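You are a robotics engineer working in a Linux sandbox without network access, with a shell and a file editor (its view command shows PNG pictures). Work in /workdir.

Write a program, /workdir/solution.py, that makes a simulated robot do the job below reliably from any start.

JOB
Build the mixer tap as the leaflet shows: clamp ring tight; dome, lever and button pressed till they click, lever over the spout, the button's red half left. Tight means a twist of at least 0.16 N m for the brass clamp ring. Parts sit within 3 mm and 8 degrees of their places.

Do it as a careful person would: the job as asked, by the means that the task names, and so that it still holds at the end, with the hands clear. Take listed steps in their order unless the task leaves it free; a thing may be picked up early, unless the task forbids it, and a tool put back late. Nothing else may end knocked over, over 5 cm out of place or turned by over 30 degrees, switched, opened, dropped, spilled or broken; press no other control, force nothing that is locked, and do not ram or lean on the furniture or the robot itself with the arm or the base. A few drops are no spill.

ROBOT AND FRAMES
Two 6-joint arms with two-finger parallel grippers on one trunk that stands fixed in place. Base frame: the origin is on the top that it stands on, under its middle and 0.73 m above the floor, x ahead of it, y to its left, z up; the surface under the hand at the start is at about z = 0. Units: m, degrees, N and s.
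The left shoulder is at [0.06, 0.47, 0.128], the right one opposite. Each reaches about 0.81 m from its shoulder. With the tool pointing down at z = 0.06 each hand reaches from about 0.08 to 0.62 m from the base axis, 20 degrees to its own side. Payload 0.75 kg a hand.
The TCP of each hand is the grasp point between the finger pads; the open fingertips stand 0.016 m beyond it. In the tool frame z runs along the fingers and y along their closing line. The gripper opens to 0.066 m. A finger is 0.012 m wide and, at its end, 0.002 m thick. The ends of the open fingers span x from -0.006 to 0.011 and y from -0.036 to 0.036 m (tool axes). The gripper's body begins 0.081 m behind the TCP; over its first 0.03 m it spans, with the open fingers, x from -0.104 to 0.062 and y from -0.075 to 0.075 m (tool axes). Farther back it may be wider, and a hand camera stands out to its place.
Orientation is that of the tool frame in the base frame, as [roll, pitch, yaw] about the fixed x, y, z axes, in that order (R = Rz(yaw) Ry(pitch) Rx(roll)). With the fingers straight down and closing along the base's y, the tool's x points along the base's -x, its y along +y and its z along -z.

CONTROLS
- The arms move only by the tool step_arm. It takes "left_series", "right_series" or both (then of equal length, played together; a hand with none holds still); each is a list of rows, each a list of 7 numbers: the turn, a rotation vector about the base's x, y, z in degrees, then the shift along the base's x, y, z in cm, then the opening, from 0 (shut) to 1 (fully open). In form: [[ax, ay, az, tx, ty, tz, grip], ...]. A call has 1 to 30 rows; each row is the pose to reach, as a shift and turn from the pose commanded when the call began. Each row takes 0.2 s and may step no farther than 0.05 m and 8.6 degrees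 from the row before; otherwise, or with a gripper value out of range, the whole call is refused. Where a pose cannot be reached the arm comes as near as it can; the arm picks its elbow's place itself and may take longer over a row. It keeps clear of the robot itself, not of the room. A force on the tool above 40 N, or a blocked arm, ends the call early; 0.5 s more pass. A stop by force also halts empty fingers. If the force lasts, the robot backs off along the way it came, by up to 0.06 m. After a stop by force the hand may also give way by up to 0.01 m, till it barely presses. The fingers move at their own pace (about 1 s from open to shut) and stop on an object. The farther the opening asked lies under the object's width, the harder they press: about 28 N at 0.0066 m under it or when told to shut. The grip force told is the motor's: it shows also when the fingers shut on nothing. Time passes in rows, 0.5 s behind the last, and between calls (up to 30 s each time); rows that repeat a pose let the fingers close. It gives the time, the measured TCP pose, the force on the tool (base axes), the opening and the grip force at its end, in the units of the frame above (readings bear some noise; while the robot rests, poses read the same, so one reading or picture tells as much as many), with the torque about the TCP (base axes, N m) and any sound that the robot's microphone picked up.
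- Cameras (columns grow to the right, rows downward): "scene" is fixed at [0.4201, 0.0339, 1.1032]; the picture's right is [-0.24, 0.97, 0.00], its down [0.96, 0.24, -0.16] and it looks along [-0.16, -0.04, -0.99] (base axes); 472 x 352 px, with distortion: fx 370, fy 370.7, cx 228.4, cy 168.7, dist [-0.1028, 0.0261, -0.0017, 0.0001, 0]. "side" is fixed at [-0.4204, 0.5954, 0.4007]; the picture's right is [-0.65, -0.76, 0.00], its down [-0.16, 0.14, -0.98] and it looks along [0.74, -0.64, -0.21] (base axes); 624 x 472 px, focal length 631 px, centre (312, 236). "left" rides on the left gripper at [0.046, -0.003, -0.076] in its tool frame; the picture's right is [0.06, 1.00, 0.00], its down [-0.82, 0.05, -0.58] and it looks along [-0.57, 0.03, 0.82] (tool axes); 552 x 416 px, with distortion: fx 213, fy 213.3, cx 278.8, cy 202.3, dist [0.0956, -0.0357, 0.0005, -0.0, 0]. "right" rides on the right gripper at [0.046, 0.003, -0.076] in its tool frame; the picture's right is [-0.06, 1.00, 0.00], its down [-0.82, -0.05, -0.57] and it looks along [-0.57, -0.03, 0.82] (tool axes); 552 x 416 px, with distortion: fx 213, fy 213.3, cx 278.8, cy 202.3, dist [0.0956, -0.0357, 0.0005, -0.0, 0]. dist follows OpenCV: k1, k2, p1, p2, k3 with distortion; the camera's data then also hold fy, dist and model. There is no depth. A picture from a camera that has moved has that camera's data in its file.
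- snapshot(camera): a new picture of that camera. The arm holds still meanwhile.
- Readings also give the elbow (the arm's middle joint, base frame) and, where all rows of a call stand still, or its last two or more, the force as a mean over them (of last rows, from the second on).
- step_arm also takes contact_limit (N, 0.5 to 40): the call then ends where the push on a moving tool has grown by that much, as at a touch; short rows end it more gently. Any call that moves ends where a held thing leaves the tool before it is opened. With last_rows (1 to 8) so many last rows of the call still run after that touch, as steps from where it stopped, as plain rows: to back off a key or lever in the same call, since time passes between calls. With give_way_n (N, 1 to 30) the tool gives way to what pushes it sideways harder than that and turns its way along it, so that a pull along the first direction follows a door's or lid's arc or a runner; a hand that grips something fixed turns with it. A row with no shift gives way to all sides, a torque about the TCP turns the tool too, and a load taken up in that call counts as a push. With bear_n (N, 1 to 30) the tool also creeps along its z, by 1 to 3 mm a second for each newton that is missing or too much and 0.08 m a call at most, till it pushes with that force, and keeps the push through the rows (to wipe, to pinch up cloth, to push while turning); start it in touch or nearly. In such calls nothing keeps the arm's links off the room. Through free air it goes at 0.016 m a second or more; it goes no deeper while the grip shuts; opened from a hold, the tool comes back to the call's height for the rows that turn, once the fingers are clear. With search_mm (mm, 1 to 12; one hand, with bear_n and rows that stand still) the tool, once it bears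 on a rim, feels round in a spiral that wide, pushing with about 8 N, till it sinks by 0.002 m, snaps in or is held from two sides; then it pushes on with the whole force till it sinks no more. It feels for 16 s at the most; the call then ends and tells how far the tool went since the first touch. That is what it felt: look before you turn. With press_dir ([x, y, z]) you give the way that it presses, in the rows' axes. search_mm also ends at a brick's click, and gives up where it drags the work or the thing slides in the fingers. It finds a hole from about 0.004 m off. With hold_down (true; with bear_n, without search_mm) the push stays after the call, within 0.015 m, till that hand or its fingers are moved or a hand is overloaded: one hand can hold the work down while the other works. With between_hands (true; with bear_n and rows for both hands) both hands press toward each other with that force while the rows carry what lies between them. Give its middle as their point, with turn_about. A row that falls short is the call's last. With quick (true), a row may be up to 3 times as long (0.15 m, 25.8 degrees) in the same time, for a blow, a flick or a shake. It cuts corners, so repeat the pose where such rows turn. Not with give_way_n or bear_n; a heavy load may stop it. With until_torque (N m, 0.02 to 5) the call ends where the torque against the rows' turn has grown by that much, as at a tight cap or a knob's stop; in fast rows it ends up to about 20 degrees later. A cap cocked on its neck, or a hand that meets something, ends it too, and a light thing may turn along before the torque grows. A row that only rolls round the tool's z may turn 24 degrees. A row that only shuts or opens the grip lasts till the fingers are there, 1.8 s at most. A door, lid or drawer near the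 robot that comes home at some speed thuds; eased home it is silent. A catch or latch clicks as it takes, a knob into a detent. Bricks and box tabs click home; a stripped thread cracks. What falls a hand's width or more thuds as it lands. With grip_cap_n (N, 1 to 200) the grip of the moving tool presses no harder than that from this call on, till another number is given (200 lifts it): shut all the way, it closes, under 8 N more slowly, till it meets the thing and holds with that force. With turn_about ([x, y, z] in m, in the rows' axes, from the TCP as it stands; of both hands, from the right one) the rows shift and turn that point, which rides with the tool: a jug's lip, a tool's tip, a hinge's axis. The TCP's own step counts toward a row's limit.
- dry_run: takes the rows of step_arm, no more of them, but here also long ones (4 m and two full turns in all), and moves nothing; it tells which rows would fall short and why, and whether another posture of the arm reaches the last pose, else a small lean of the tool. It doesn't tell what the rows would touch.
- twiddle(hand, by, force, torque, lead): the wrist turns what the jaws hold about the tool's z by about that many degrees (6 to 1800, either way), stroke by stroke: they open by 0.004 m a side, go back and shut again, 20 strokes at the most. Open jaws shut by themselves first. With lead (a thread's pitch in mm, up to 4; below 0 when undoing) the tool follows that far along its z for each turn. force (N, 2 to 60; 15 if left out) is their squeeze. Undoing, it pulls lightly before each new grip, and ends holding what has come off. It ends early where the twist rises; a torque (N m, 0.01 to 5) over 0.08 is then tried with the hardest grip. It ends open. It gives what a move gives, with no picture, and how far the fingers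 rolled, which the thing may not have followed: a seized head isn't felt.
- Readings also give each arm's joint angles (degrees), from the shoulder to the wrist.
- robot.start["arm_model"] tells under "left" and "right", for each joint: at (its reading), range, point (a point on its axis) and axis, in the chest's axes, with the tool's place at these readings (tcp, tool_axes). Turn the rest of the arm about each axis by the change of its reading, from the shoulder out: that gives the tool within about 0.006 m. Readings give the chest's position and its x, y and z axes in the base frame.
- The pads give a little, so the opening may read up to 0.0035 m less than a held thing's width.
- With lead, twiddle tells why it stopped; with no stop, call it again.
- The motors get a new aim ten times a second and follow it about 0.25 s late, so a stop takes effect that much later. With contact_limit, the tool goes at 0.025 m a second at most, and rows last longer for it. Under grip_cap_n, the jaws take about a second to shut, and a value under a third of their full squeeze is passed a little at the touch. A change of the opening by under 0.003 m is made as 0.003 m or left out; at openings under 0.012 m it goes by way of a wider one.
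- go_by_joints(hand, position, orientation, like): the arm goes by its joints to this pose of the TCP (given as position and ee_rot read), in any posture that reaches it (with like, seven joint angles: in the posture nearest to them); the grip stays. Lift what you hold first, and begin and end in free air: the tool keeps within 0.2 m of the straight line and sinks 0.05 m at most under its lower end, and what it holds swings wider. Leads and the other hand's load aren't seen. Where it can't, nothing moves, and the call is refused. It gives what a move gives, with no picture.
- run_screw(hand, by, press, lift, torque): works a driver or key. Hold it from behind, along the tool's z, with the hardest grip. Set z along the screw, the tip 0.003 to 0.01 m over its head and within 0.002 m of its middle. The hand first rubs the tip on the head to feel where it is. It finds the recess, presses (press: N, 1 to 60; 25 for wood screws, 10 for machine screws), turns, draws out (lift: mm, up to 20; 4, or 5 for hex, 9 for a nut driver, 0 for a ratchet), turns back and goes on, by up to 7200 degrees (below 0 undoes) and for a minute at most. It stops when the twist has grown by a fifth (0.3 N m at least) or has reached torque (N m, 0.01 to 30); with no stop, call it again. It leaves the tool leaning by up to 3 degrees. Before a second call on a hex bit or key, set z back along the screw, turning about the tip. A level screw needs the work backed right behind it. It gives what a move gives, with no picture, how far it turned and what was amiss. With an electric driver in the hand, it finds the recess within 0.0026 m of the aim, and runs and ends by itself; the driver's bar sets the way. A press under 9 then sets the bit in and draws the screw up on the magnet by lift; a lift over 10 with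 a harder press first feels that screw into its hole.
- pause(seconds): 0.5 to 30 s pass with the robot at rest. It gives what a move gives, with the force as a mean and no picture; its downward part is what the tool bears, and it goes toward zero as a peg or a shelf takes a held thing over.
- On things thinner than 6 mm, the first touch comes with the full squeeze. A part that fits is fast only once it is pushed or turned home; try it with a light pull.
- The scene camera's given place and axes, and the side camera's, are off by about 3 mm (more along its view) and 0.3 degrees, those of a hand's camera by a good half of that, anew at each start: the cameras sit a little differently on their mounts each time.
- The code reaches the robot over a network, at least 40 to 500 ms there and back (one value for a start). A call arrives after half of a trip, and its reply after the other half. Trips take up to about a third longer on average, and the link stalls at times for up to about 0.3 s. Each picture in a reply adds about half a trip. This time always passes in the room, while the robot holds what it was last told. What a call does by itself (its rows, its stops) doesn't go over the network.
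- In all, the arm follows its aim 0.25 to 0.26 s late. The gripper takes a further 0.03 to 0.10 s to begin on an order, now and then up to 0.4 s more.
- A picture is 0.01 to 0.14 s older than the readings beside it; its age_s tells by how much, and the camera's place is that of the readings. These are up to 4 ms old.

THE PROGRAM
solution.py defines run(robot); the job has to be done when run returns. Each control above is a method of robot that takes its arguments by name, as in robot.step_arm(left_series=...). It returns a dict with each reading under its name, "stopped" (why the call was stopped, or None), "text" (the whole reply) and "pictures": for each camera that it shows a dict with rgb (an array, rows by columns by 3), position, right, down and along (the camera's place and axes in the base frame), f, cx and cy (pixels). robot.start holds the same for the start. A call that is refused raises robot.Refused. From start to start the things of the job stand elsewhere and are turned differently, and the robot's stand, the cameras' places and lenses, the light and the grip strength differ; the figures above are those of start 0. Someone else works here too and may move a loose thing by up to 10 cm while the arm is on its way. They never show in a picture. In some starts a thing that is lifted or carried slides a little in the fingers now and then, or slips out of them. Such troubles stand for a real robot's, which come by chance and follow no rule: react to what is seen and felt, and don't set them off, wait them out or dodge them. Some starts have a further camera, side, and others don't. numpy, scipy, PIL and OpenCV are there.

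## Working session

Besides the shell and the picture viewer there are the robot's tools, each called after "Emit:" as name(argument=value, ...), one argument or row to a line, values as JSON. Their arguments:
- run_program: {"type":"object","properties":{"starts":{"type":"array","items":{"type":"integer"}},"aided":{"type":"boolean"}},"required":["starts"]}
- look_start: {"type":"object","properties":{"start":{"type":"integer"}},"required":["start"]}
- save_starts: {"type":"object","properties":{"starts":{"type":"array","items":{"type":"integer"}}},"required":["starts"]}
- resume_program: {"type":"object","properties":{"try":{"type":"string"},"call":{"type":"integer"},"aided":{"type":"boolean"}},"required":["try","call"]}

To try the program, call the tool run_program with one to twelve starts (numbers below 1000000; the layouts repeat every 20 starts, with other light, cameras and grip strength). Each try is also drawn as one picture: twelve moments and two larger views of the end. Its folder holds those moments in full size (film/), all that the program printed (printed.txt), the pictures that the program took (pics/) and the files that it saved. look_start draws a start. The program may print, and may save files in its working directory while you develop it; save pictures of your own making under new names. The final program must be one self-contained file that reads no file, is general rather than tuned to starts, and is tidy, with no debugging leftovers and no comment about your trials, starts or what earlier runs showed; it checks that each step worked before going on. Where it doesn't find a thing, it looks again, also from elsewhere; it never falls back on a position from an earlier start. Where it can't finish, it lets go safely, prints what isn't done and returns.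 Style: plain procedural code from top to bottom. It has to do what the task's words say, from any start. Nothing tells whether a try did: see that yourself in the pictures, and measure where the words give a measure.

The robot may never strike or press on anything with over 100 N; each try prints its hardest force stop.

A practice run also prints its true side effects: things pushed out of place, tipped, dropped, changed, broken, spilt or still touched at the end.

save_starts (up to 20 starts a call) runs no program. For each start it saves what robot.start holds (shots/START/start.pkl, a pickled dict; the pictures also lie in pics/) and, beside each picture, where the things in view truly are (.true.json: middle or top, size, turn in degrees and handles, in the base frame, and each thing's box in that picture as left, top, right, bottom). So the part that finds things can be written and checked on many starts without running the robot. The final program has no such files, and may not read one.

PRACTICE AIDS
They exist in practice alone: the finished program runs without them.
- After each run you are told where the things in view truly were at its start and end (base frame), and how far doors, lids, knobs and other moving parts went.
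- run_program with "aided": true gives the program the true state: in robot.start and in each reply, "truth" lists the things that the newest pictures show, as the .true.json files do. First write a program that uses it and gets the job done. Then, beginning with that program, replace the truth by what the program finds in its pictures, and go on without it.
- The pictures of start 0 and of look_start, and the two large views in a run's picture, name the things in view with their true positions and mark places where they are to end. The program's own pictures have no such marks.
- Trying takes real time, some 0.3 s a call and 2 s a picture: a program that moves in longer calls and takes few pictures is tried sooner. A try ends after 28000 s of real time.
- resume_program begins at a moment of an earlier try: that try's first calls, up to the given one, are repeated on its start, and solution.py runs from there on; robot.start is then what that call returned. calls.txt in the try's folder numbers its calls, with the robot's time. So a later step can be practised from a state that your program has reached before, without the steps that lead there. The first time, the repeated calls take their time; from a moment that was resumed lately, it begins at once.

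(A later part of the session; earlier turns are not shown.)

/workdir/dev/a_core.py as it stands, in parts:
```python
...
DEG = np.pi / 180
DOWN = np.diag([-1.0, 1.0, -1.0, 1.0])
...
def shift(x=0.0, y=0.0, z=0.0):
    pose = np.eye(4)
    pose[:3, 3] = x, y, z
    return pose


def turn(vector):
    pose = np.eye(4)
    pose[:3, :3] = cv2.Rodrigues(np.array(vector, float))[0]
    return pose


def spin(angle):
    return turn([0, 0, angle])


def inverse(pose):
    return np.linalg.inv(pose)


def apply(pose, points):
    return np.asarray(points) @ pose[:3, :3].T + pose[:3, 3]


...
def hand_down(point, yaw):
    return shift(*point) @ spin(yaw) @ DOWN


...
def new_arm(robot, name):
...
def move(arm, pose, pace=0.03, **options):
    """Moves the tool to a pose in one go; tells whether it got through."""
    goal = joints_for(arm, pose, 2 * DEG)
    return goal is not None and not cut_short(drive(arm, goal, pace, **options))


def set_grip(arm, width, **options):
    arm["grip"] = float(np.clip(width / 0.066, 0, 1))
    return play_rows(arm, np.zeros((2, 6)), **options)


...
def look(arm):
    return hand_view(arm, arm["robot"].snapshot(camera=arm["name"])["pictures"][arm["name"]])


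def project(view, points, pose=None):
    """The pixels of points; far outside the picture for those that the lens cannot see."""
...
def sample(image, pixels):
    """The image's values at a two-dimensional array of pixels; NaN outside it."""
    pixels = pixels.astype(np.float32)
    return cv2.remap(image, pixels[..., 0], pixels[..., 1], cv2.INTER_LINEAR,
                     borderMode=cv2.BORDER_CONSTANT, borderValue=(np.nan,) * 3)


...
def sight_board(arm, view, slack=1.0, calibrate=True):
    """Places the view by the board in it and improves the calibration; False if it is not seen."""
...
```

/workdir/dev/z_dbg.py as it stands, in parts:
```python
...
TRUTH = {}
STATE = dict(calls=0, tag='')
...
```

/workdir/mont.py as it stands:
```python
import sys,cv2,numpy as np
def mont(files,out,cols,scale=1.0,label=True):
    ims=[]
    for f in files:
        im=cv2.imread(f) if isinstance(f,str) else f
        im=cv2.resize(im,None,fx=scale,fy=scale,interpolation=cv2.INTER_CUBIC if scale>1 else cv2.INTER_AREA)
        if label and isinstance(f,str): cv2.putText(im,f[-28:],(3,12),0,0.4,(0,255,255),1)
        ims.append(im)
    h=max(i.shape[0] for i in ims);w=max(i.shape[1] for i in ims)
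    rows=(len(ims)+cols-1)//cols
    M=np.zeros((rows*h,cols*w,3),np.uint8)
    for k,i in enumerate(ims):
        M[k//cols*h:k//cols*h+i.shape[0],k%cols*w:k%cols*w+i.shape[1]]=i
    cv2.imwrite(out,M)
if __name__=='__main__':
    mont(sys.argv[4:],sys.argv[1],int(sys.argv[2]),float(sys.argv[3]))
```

```bash
cd /workdir; head -28 runs/005_start17/printed.txt; cat > ut.py <<'E'
import sys,pickle,glob,json,os
import numpy as np,cv2
from mont import mont
for f in sorted(glob.glob('/workdir/dev/[a-y]_*.py')): exec(compile(open(f).read(),f,'exec'))
np.set_printoptions(suppress=True,precision=2,linewidth=200)
VERB=[0]
def trace(*a):
    if VERB[0]: print(*a)
def load(run): return pickle.load(open(f'/workdir/runs/{run}/log.pkl','rb'))
def fl(v):
    v=dict(v);v['rgb']=v['rgb'].astype(np.float32);return v
def zoom(v,c,r,out=380,pts=None,gain=1,text=None,px=None):
    uv=project(v,np.array(c,float)) if len(c)==3 else np.array(c,float)
    if len(c)==3: r=r*v['focal'][0]/apply(inverse(v['pose']),c)[2]
    s=out/(2*r);M=np.array([[s,0,out/2-s*uv[0]],[0,s,out/2-s*uv[1]]])
    im=cv2.warpAffine(np.clip(v['rgb'][...,::-1]*float(gain),0,255).astype(np.uint8),M,(out,out),flags=cv2.INTER_CUBIC)
    for P,col in zip([project(v,p) for p in pts or []]+list(px or []),[(0,255,0),(255,0,255),(0,255,255),(0,0,255)]):
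        for q in (P*s+M[:,2]):
            if np.abs(q).max()<2000: cv2.circle(im,tuple(np.round(q*16).astype(int)),14,col,-1,cv2.LINE_AA,4)
    if text: cv2.putText(im,str(text),(3,13),0,0.42,(0,255,255),1)
    return im
def truth(i):
    T={}
    for f in glob.glob(f'/workdir/shots/{i%20}/pics/*.true.json'):
        for t in json.load(open(f))['things']: T[t['name']]=t
    return T
E
python3 -c "
from ut import *
V=load('005_start17')['views'];T=truth(17)
for out,names in (('a',['rubber foot seal','tap cartridge','red limiter ring','brass clamp ring']),('b',['chrome dome','tap lever','hot and cold button','pop-up waste rod'])):
  ims=[]
  for n in names:
    W=[v for v in V if v['tag']==n]
    for k in (0,1,2,4,7): ims.append(zoom(W[k]['view'],T[n]['centre'],max(T[n]['size'])*.75,pts=[np.array([T[n]['centre']])]))
  mont(ims,f'v/{out}.png',5)
"
```

```text
[4] board left 58 [ 1.01  1.32 -0.65  1.23 -0.08  2.34]
[4] [-0.26  0.14  0.08 -0.81  0.11  0.8  -0.02  0.04 -0.11  0.07  0.01 -0.08  0.01 -0.07 -0.   -0.    0.  ]
[6] board left 146 [-2.56 -3.83 -0.85  0.37 -0.01 -0.04]
[6] [ 0.61  0.54 -0.08 -0.92  0.21  0.95  0.36 -0.04 -0.97 -0.31 -0.12 -0.16  0.16 -0.05 -0.    0.   -0.  ]
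[8] board left 202 [ 0.27 -0.71  0.46  0.11  0.08 -0.03]
[8] [ 0.7   0.57 -0.1  -0.93  0.25  0.96  0.42 -0.01 -1.23 -0.02 -0.36  0.04  0.24 -0.07 -0.    0.    0.  ]
[10] board left 166 [ 0.72  0.12  0.3  -0.08 -0.03  0.08]
[10] [ 0.66  0.88 -0.19 -0.91  0.24  0.97  0.11 -0.11 -1.   -0.02 -0.46 -0.01  0.33 -0.07 -0.    0.01 -0.  ]
[11] board left 165 [ 0.29  0.03  0.17 -0.02  0.03  0.06]
[11] [ 0.64  1.   -0.23 -0.9   0.25  0.97  0.01 -0.14 -0.95  0.   -0.52 -0.03  0.26 -0.07 -0.    0.01 -0.  ]
[13] board left 119 [-0.1   0.44  0.06  0.02  0.01  0.02]
[13] [ 0.63  0.89 -0.04 -0.89  0.18  0.97  0.11 -0.06 -0.91  0.01 -0.77 -0.03  0.22 -0.08 -0.    0.01 -0.  ]
[27] rubber foot seal [-1.56  1.89  2.25] [ 0.18  0.03 -0.01]
[29] rubber foot seal [-0.12  0.81 -1.3 ] [ 0.16 -0.   -0.08]
[31] rubber foot seal [ 0.66  0.6  -0.05] [0.15 0.07 0.01]
[33] rubber foot seal [-0.05  1.   -0.92] [-0.08  0.29  0.32]
[35] rubber foot seal [-0.2   0.3   0.34] [ 0.26 -0.14  0.21]
[37] rubber foot seal [-0.84  0.22 -1.41] [ 0.03  0.52 -0.58]
[39] rubber foot seal [-0.04  0.51 -0.6 ] [0.05 0.09 0.12]
[44] tap cartridge [1.04 0.26 1.89] [0.14 0.14 0.36]
[46] tap cartridge [-1.09 -0.36 -0.15] [-0.21  0.4  -0.1 ]
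[48] tap cartridge [-0.03  1.19 -1.97] [0.04 0.05 0.41]
[50] tap cartridge [ 0.53 -0.19  1.78] [0.05 0.05 0.02]
[52] tap cartridge [-0.14 -1.08 -1.88] [ 0.28  0.34 -0.33]
[54] tap cartridge [-1.46 -0.67  1.19] [0.21 0.17 0.11]
[56] tap cartridge [-1.71 -0.7   1.48] [0.18 0.19 0.14]
[61] red limiter ring [ 1.37 -0.15  4.64] [-0.14  0.08  0.29]
[63] red limiter ring [ 0.68  0.61 -1.66] [ 0.03 -0.04  0.13]
```

View /workdir/v/a.png

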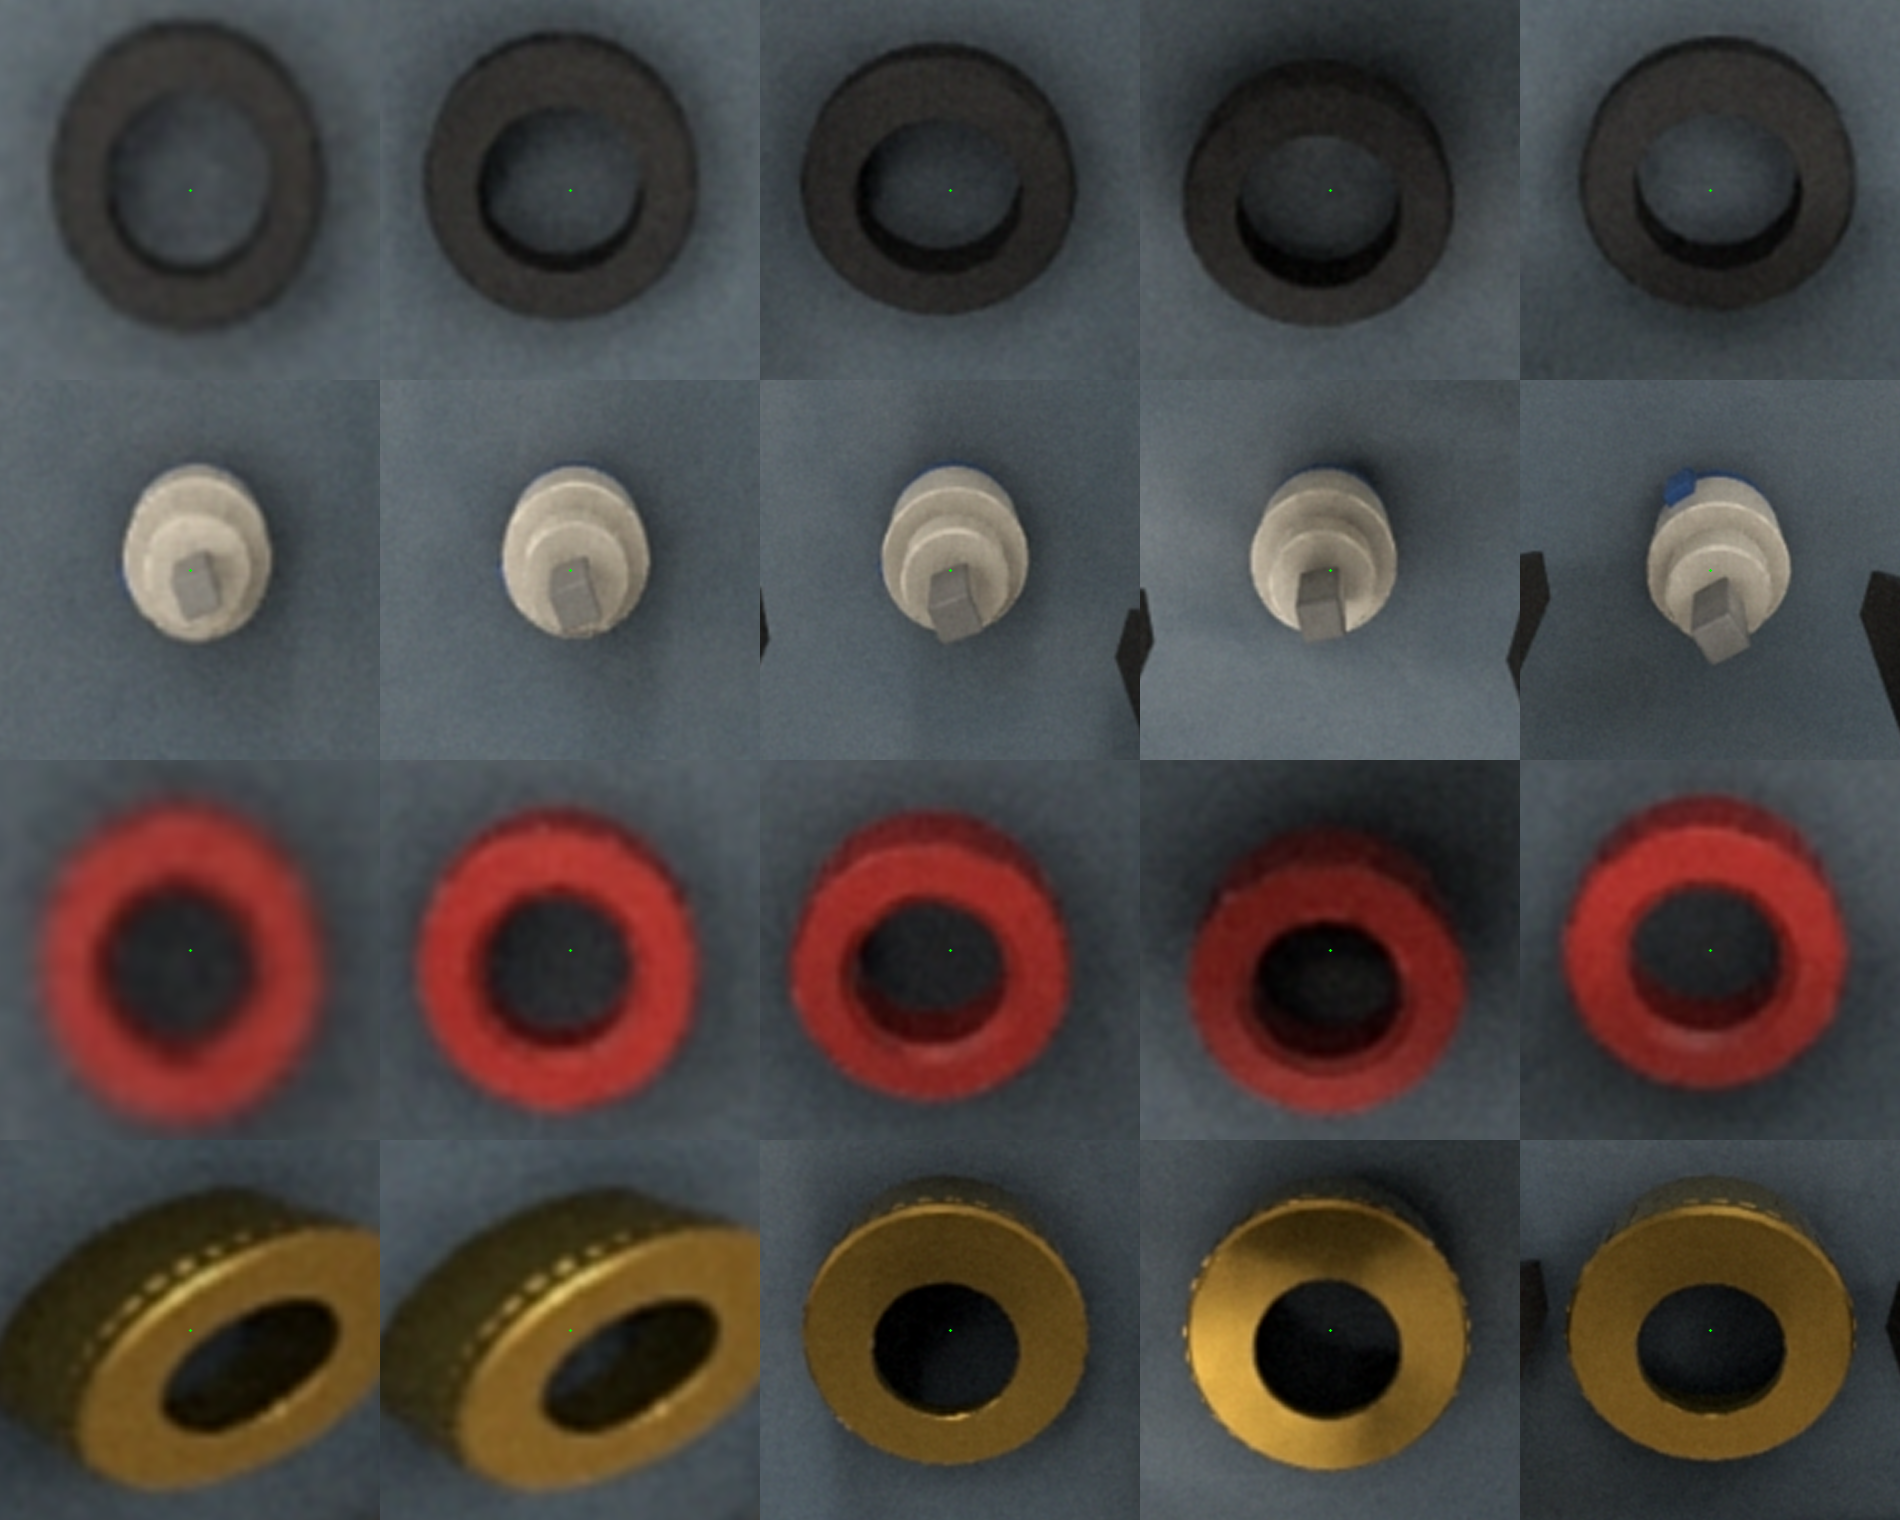

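View /workdir/v/b.png

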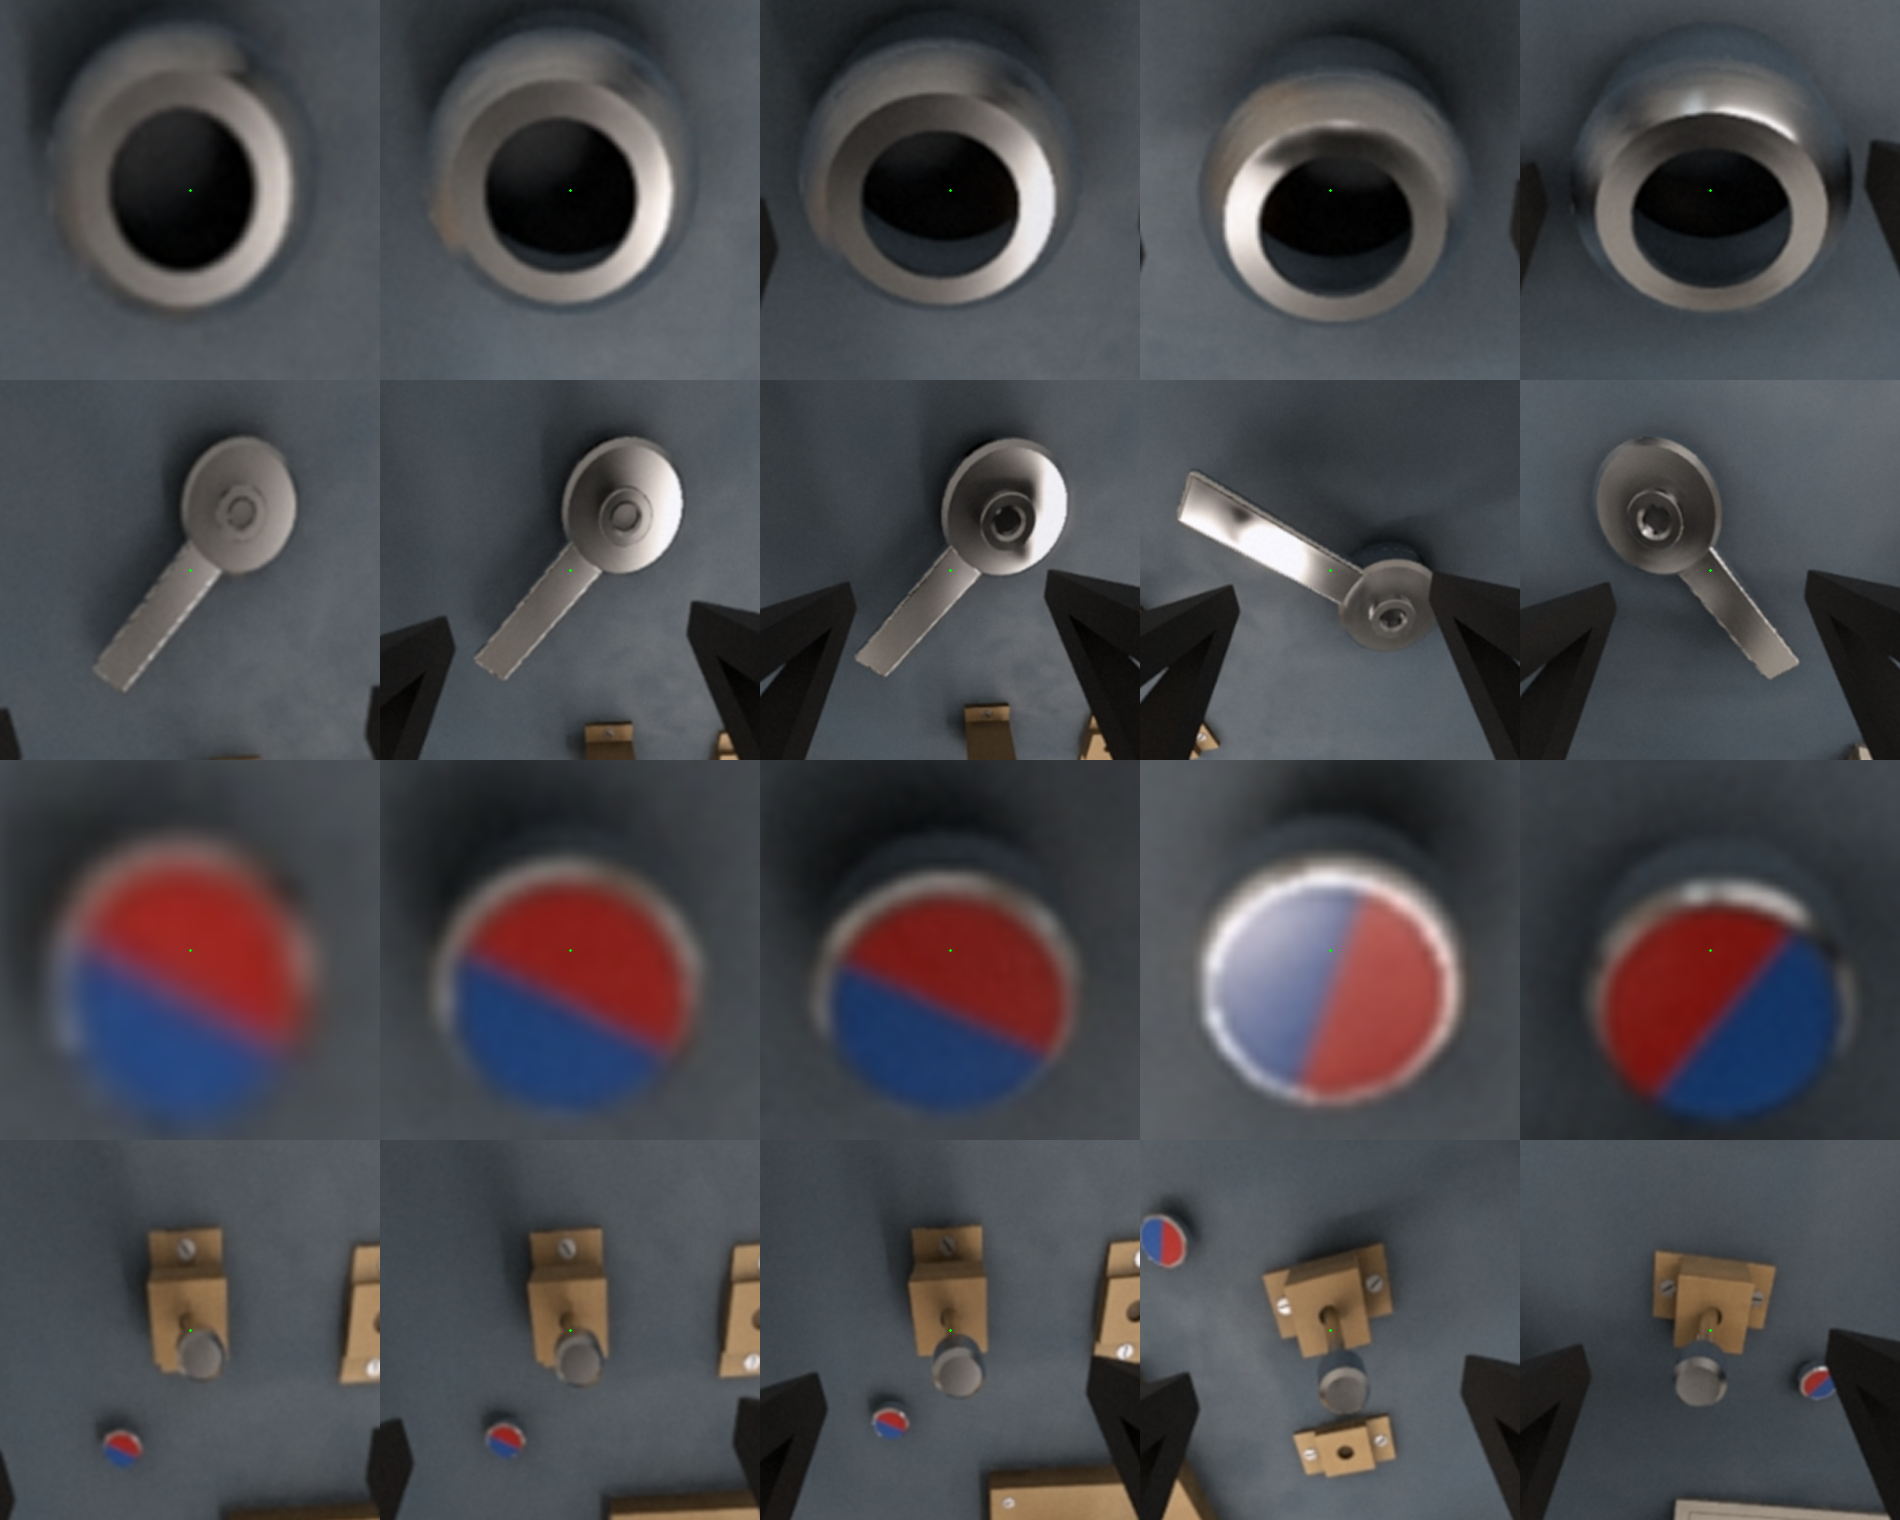

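```bash
cd /workdir; cat > dev/e5.py <<'E'
def main(robot):
    L,R=new_arm(robot,'left'),new_arm(robot,'right')
    rod=TRUTH['pop-up waste rod']['centre']
    for a in(L,R):
        a['tap']=shift(rod[0]-.08,rod[1]+.2,0);a['doubt'][14:,14:]*=1e-3
        move(a,hand_down([.3,a['side']*.4,.28],0))
    robot.snapshot(camera='scene')
    T0=dict(TRUTH);T0['tap']=dict(centre=[rod[0]-.08,rod[1]+.2,.1])
    for a,names in((L,['rubber foot seal','tap cartridge','red limiter ring','brass clamp ring','tap']),(R,['chrome dome','tap lever','hot and cold button','pop-up waste rod','tap'])):
        s=a['side'];STATE['tag']='cal'
        for x,y,z,yaw in[(-.02,.05,.24,-90),(-.04,.04,.17,-45),(0,.03,.17,-135),(0,0,.2,-180),(-.02,.1,.16,-90)]:
            move(a,a['tap']@hand_down([x,s*y,z],s*yaw*DEG));sight_board(a,look(a))
        for n in names:
            c=np.array(T0[n]['centre']);STATE['tag']=n
            d=c[:2]-a['points'][0][:2];ang=np.arctan2(d[1],d[0])
            def P(back,z,pitch): return shift(c[0],c[1],z)@spin(ang)@shift(-back,0,0)@turn([0,-pitch*DEG,0])@DOWN
            b=.07 if 'lever' in n else .055 if n=='tap' else .045
            z=.12 if n=='tap' else .07 if 'rod' in n else .035
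            for back,zz,pitch,pic in[(b,.2,55,0),(b,z,55,1),(b,z+.03,35,1),(b,.2,35,0)]:
                ok=move(a,P(back,zz,pitch))
                if pic and ok: look(a)
                if not ok: trace(n,'no')
        move(a,hand_down([.3,s*.4,.28],0))
        STATE['tag']='fing'
        move(a,shift(.45,s*.4,.3)@turn([0,-60*DEG,0])@DOWN)
        for w in(.066,.05,.035,.02,0,.066): set_grip(a,w);look(a)
        move(a,hand_down([.3,s*.4,.28],0))
E
cat dev/a_core.py dev/z_dbg.py dev/e5.py > solution.py
```

```text
(no output)
```

Emit:
run_program(
  starts=[18],
  aided=true,
)

```text
start 18: the program ran to its end; ended at 124 s after 105 calls; force stops 0; side effects: none; picture: runs/006_start18/film.png
truly, at the start (base frame, m): rubber foot seal middle [0.141, 0.238, 0.004], turned 142.0 degrees; tap cartridge middle [0.032, 0.248, 0.031], turned -85.0 degrees; red limiter ring middle [0.34, 0.213, 0.005], turned -137.0 degrees; pop-up waste rod middle [0.365, -0.15, 0.049], turned -90.0 degrees; brass clamp ring middle [0.233, 0.241, 0.01], turned 145.0 degrees; chrome dome middle [0.189, -0.089, 0.018], turned -100.0 degrees; tap lever middle [0.255, -0.227, 0.015], turned 106.0 degrees; hot and cold button middle [0.383, -0.09, 0.007], turned 73.0 degrees; mixer tap leaflet middle [0.556, 0.114, 0.133], turned -105.0 degrees
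truly, at the end (base frame, m): rubber foot seal middle [0.141, 0.238, 0.004], turned 142.0 degrees; tap cartridge middle [0.032, 0.248, 0.031], turned -85.0 degrees; red limiter ring middle [0.34, 0.213, 0.005], turned -137.0 degrees; pop-up waste rod middle [0.365, -0.15, 0.049], turned -90.0 degrees; brass clamp ring middle [0.233, 0.241, 0.01], turned 145.0 degrees; chrome dome middle [0.189, -0.089, 0.018], turned -100.0 degrees; tap lever middle [0.255, -0.227, 0.015], turned 106.0 degrees; hot and cold button middle [0.383, -0.09, 0.007], turned 73.0 degrees; mixer tap leaflet middle [0.556, 0.114, 0.133], turned -105.0 degrees
[5] board left 202 [ 1.82  0.15  1.69  0.45 -1.17 -1.89]
[7] board left 152 [-3.02  1.21  1.26 -0.24 -0.25 -0.42]
[9] board left 165 [ 1.12 -0.24 -0.67 -0.02 -0.03  0.24]
[11] board left 163 [ 0.24 -0.28 -0.27  0.09 -0.16  0.09]
[13] board left 119 [-0.03  0.02  0.08 -0.11 -0.01 -0.1 ]
[14] rubber foot seal no
[18] tap cartridge no
[29]    >> step_arm  left hand out of reach, approached as far as the arm can: row 4 (row 4: the arm can't take that pose from this posture; short by 0.007 m and 0.0 degrees)
[29] brass clamp ring no
[55] board right 197 [ 2.67 -3.43  2.7  -0.86  0.73 -0.69]
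[57] board right 141 [ 0.68 -0.14 -0.88  0.01  0.42  0.15]
[59] board right 170 [-0.22  0.82 -0.61  0.01  0.12 -0.17]
[60] board right 169 [ 0.17  0.13 -0.5  -0.01  0.05 -0.08]
[62] board right 107 [ 0.14 -1.49  0.06  0.11 -0.07 -0.03]
[64]    >> step_arm  right hand out of reach, approached as far as the arm can: row 2 (row 2: the arm can't take that pose from this posture; short by 0.008 m and 0.0 degrees)
[64] chrome dome no
[68]    >> step_arm  the right upper arm leant on something, up to 21 N | stops so far: 1 | stopped in row 6 (right hand): the arm was blocked; the commanded pose is now the measured one
[68] tap lever no
[69]    >> step_arm  right hand out of reach, approached as far as the arm can: row 4 (row 4: the arm can't take that pose from this posture; short by 0.014 m and 0.0 degrees) | stops so far: 1
[69] tap lever no
[70]    >> step_arm  stops so far: 1
[72]    >> step_arm  stops so far: 1
[73]    >> step_arm  stops so far: 1
[74]    >> step_arm  stops so far: 1
[76]    >> step_arm  stops so far: 1
[78]    >> step_arm  stops so far: 1
[79]    >> step_arm  stops so far: 1
[80]    >> step_arm  stops so far: 1
[82]    >> step_arm  stops so far: 1
[84]    >> step_arm  stops so far: 1
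[85]    >> step_arm  stops so far: 1
[86]    >> step_arm  stops so far: 1
[88]    >> step_arm  stops so far: 1
[90]    >> step_arm  stops so far: 1
[91]    >> step_arm  stops so far: 1
[92]    >> step_arm  stops so far: 1
[93]    >> step_arm  stops so far: 1
[95]    >> step_arm  stops so far: 1
[97]    >> step_arm  stops so far: 1
[99]    >> step_arm  stops so far: 1
[101]    >> step_arm  stops so far: 1
[103]    >> step_arm  stops so far: 1
[105]    >> step_arm  stops so far: 1
```

```bash
cd /workdir; cat > m1.py <<'E'
from ut import *
V=load('006_start18')['views'];T=truth(18)
rod=T['pop-up waste rod']['centre'];T['tap']=dict(centre=[rod[0]-.08,rod[1]+.2,.1],size=[.06])
ims=[];seen=set()
for v in V:
    n=v['tag']
    if n in T and n not in seen:
        seen.add(n);w=fl(v['view']);c=np.array(T[n]['centre']);r=max(T[n]['size'])*.65
        for t in v['truth']:
            if t['name']==n: c=np.array(t['centre'])
        if 'lever' in n: c=apply(shift(*c)@spin(T[n]['yaw']*DEG),[0,.031,0]);r=.035
        d=c-w['pose'][:3,3];d[2]=0;d/=np.linalg.norm(d);u=np.array([d[1],-d[0],0])
        N=500;g=np.linspace(-r,r,N);P=c+g[None,:,None]*u-g[:,None,None]*np.array([0,0,1])
        im=np.clip(np.nan_to_num(sample(w['rgb'],project(w,P)))[...,::-1]*1.4,0,255).astype(np.uint8).copy()
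        st=10 if r>.025 else 5
        for z in range(-20,150,st):
            y=int((r-(z/1000-c[2]))/2/r*N);cv2.putText(im,str(z),(0,y+4),0,.4,(0,255,255))
            for x in range(-60,61,st): cv2.circle(im,(int((r+x/1000)/2/r*N),y),1,(0,255,0) if x else (0,0,255),-1)
        cv2.putText(im,n+' eye z %.0f d %.0f'%(w['pose'][2,3]*1000,np.linalg.norm((c-w['pose'][:3,3])[:2])*1000),(30,12),0,.45,(0,255,255))
        ims.append(im)
mont(ims,'v/a.png',3)
E
python3 m1.py
```

```text
(no output)
```

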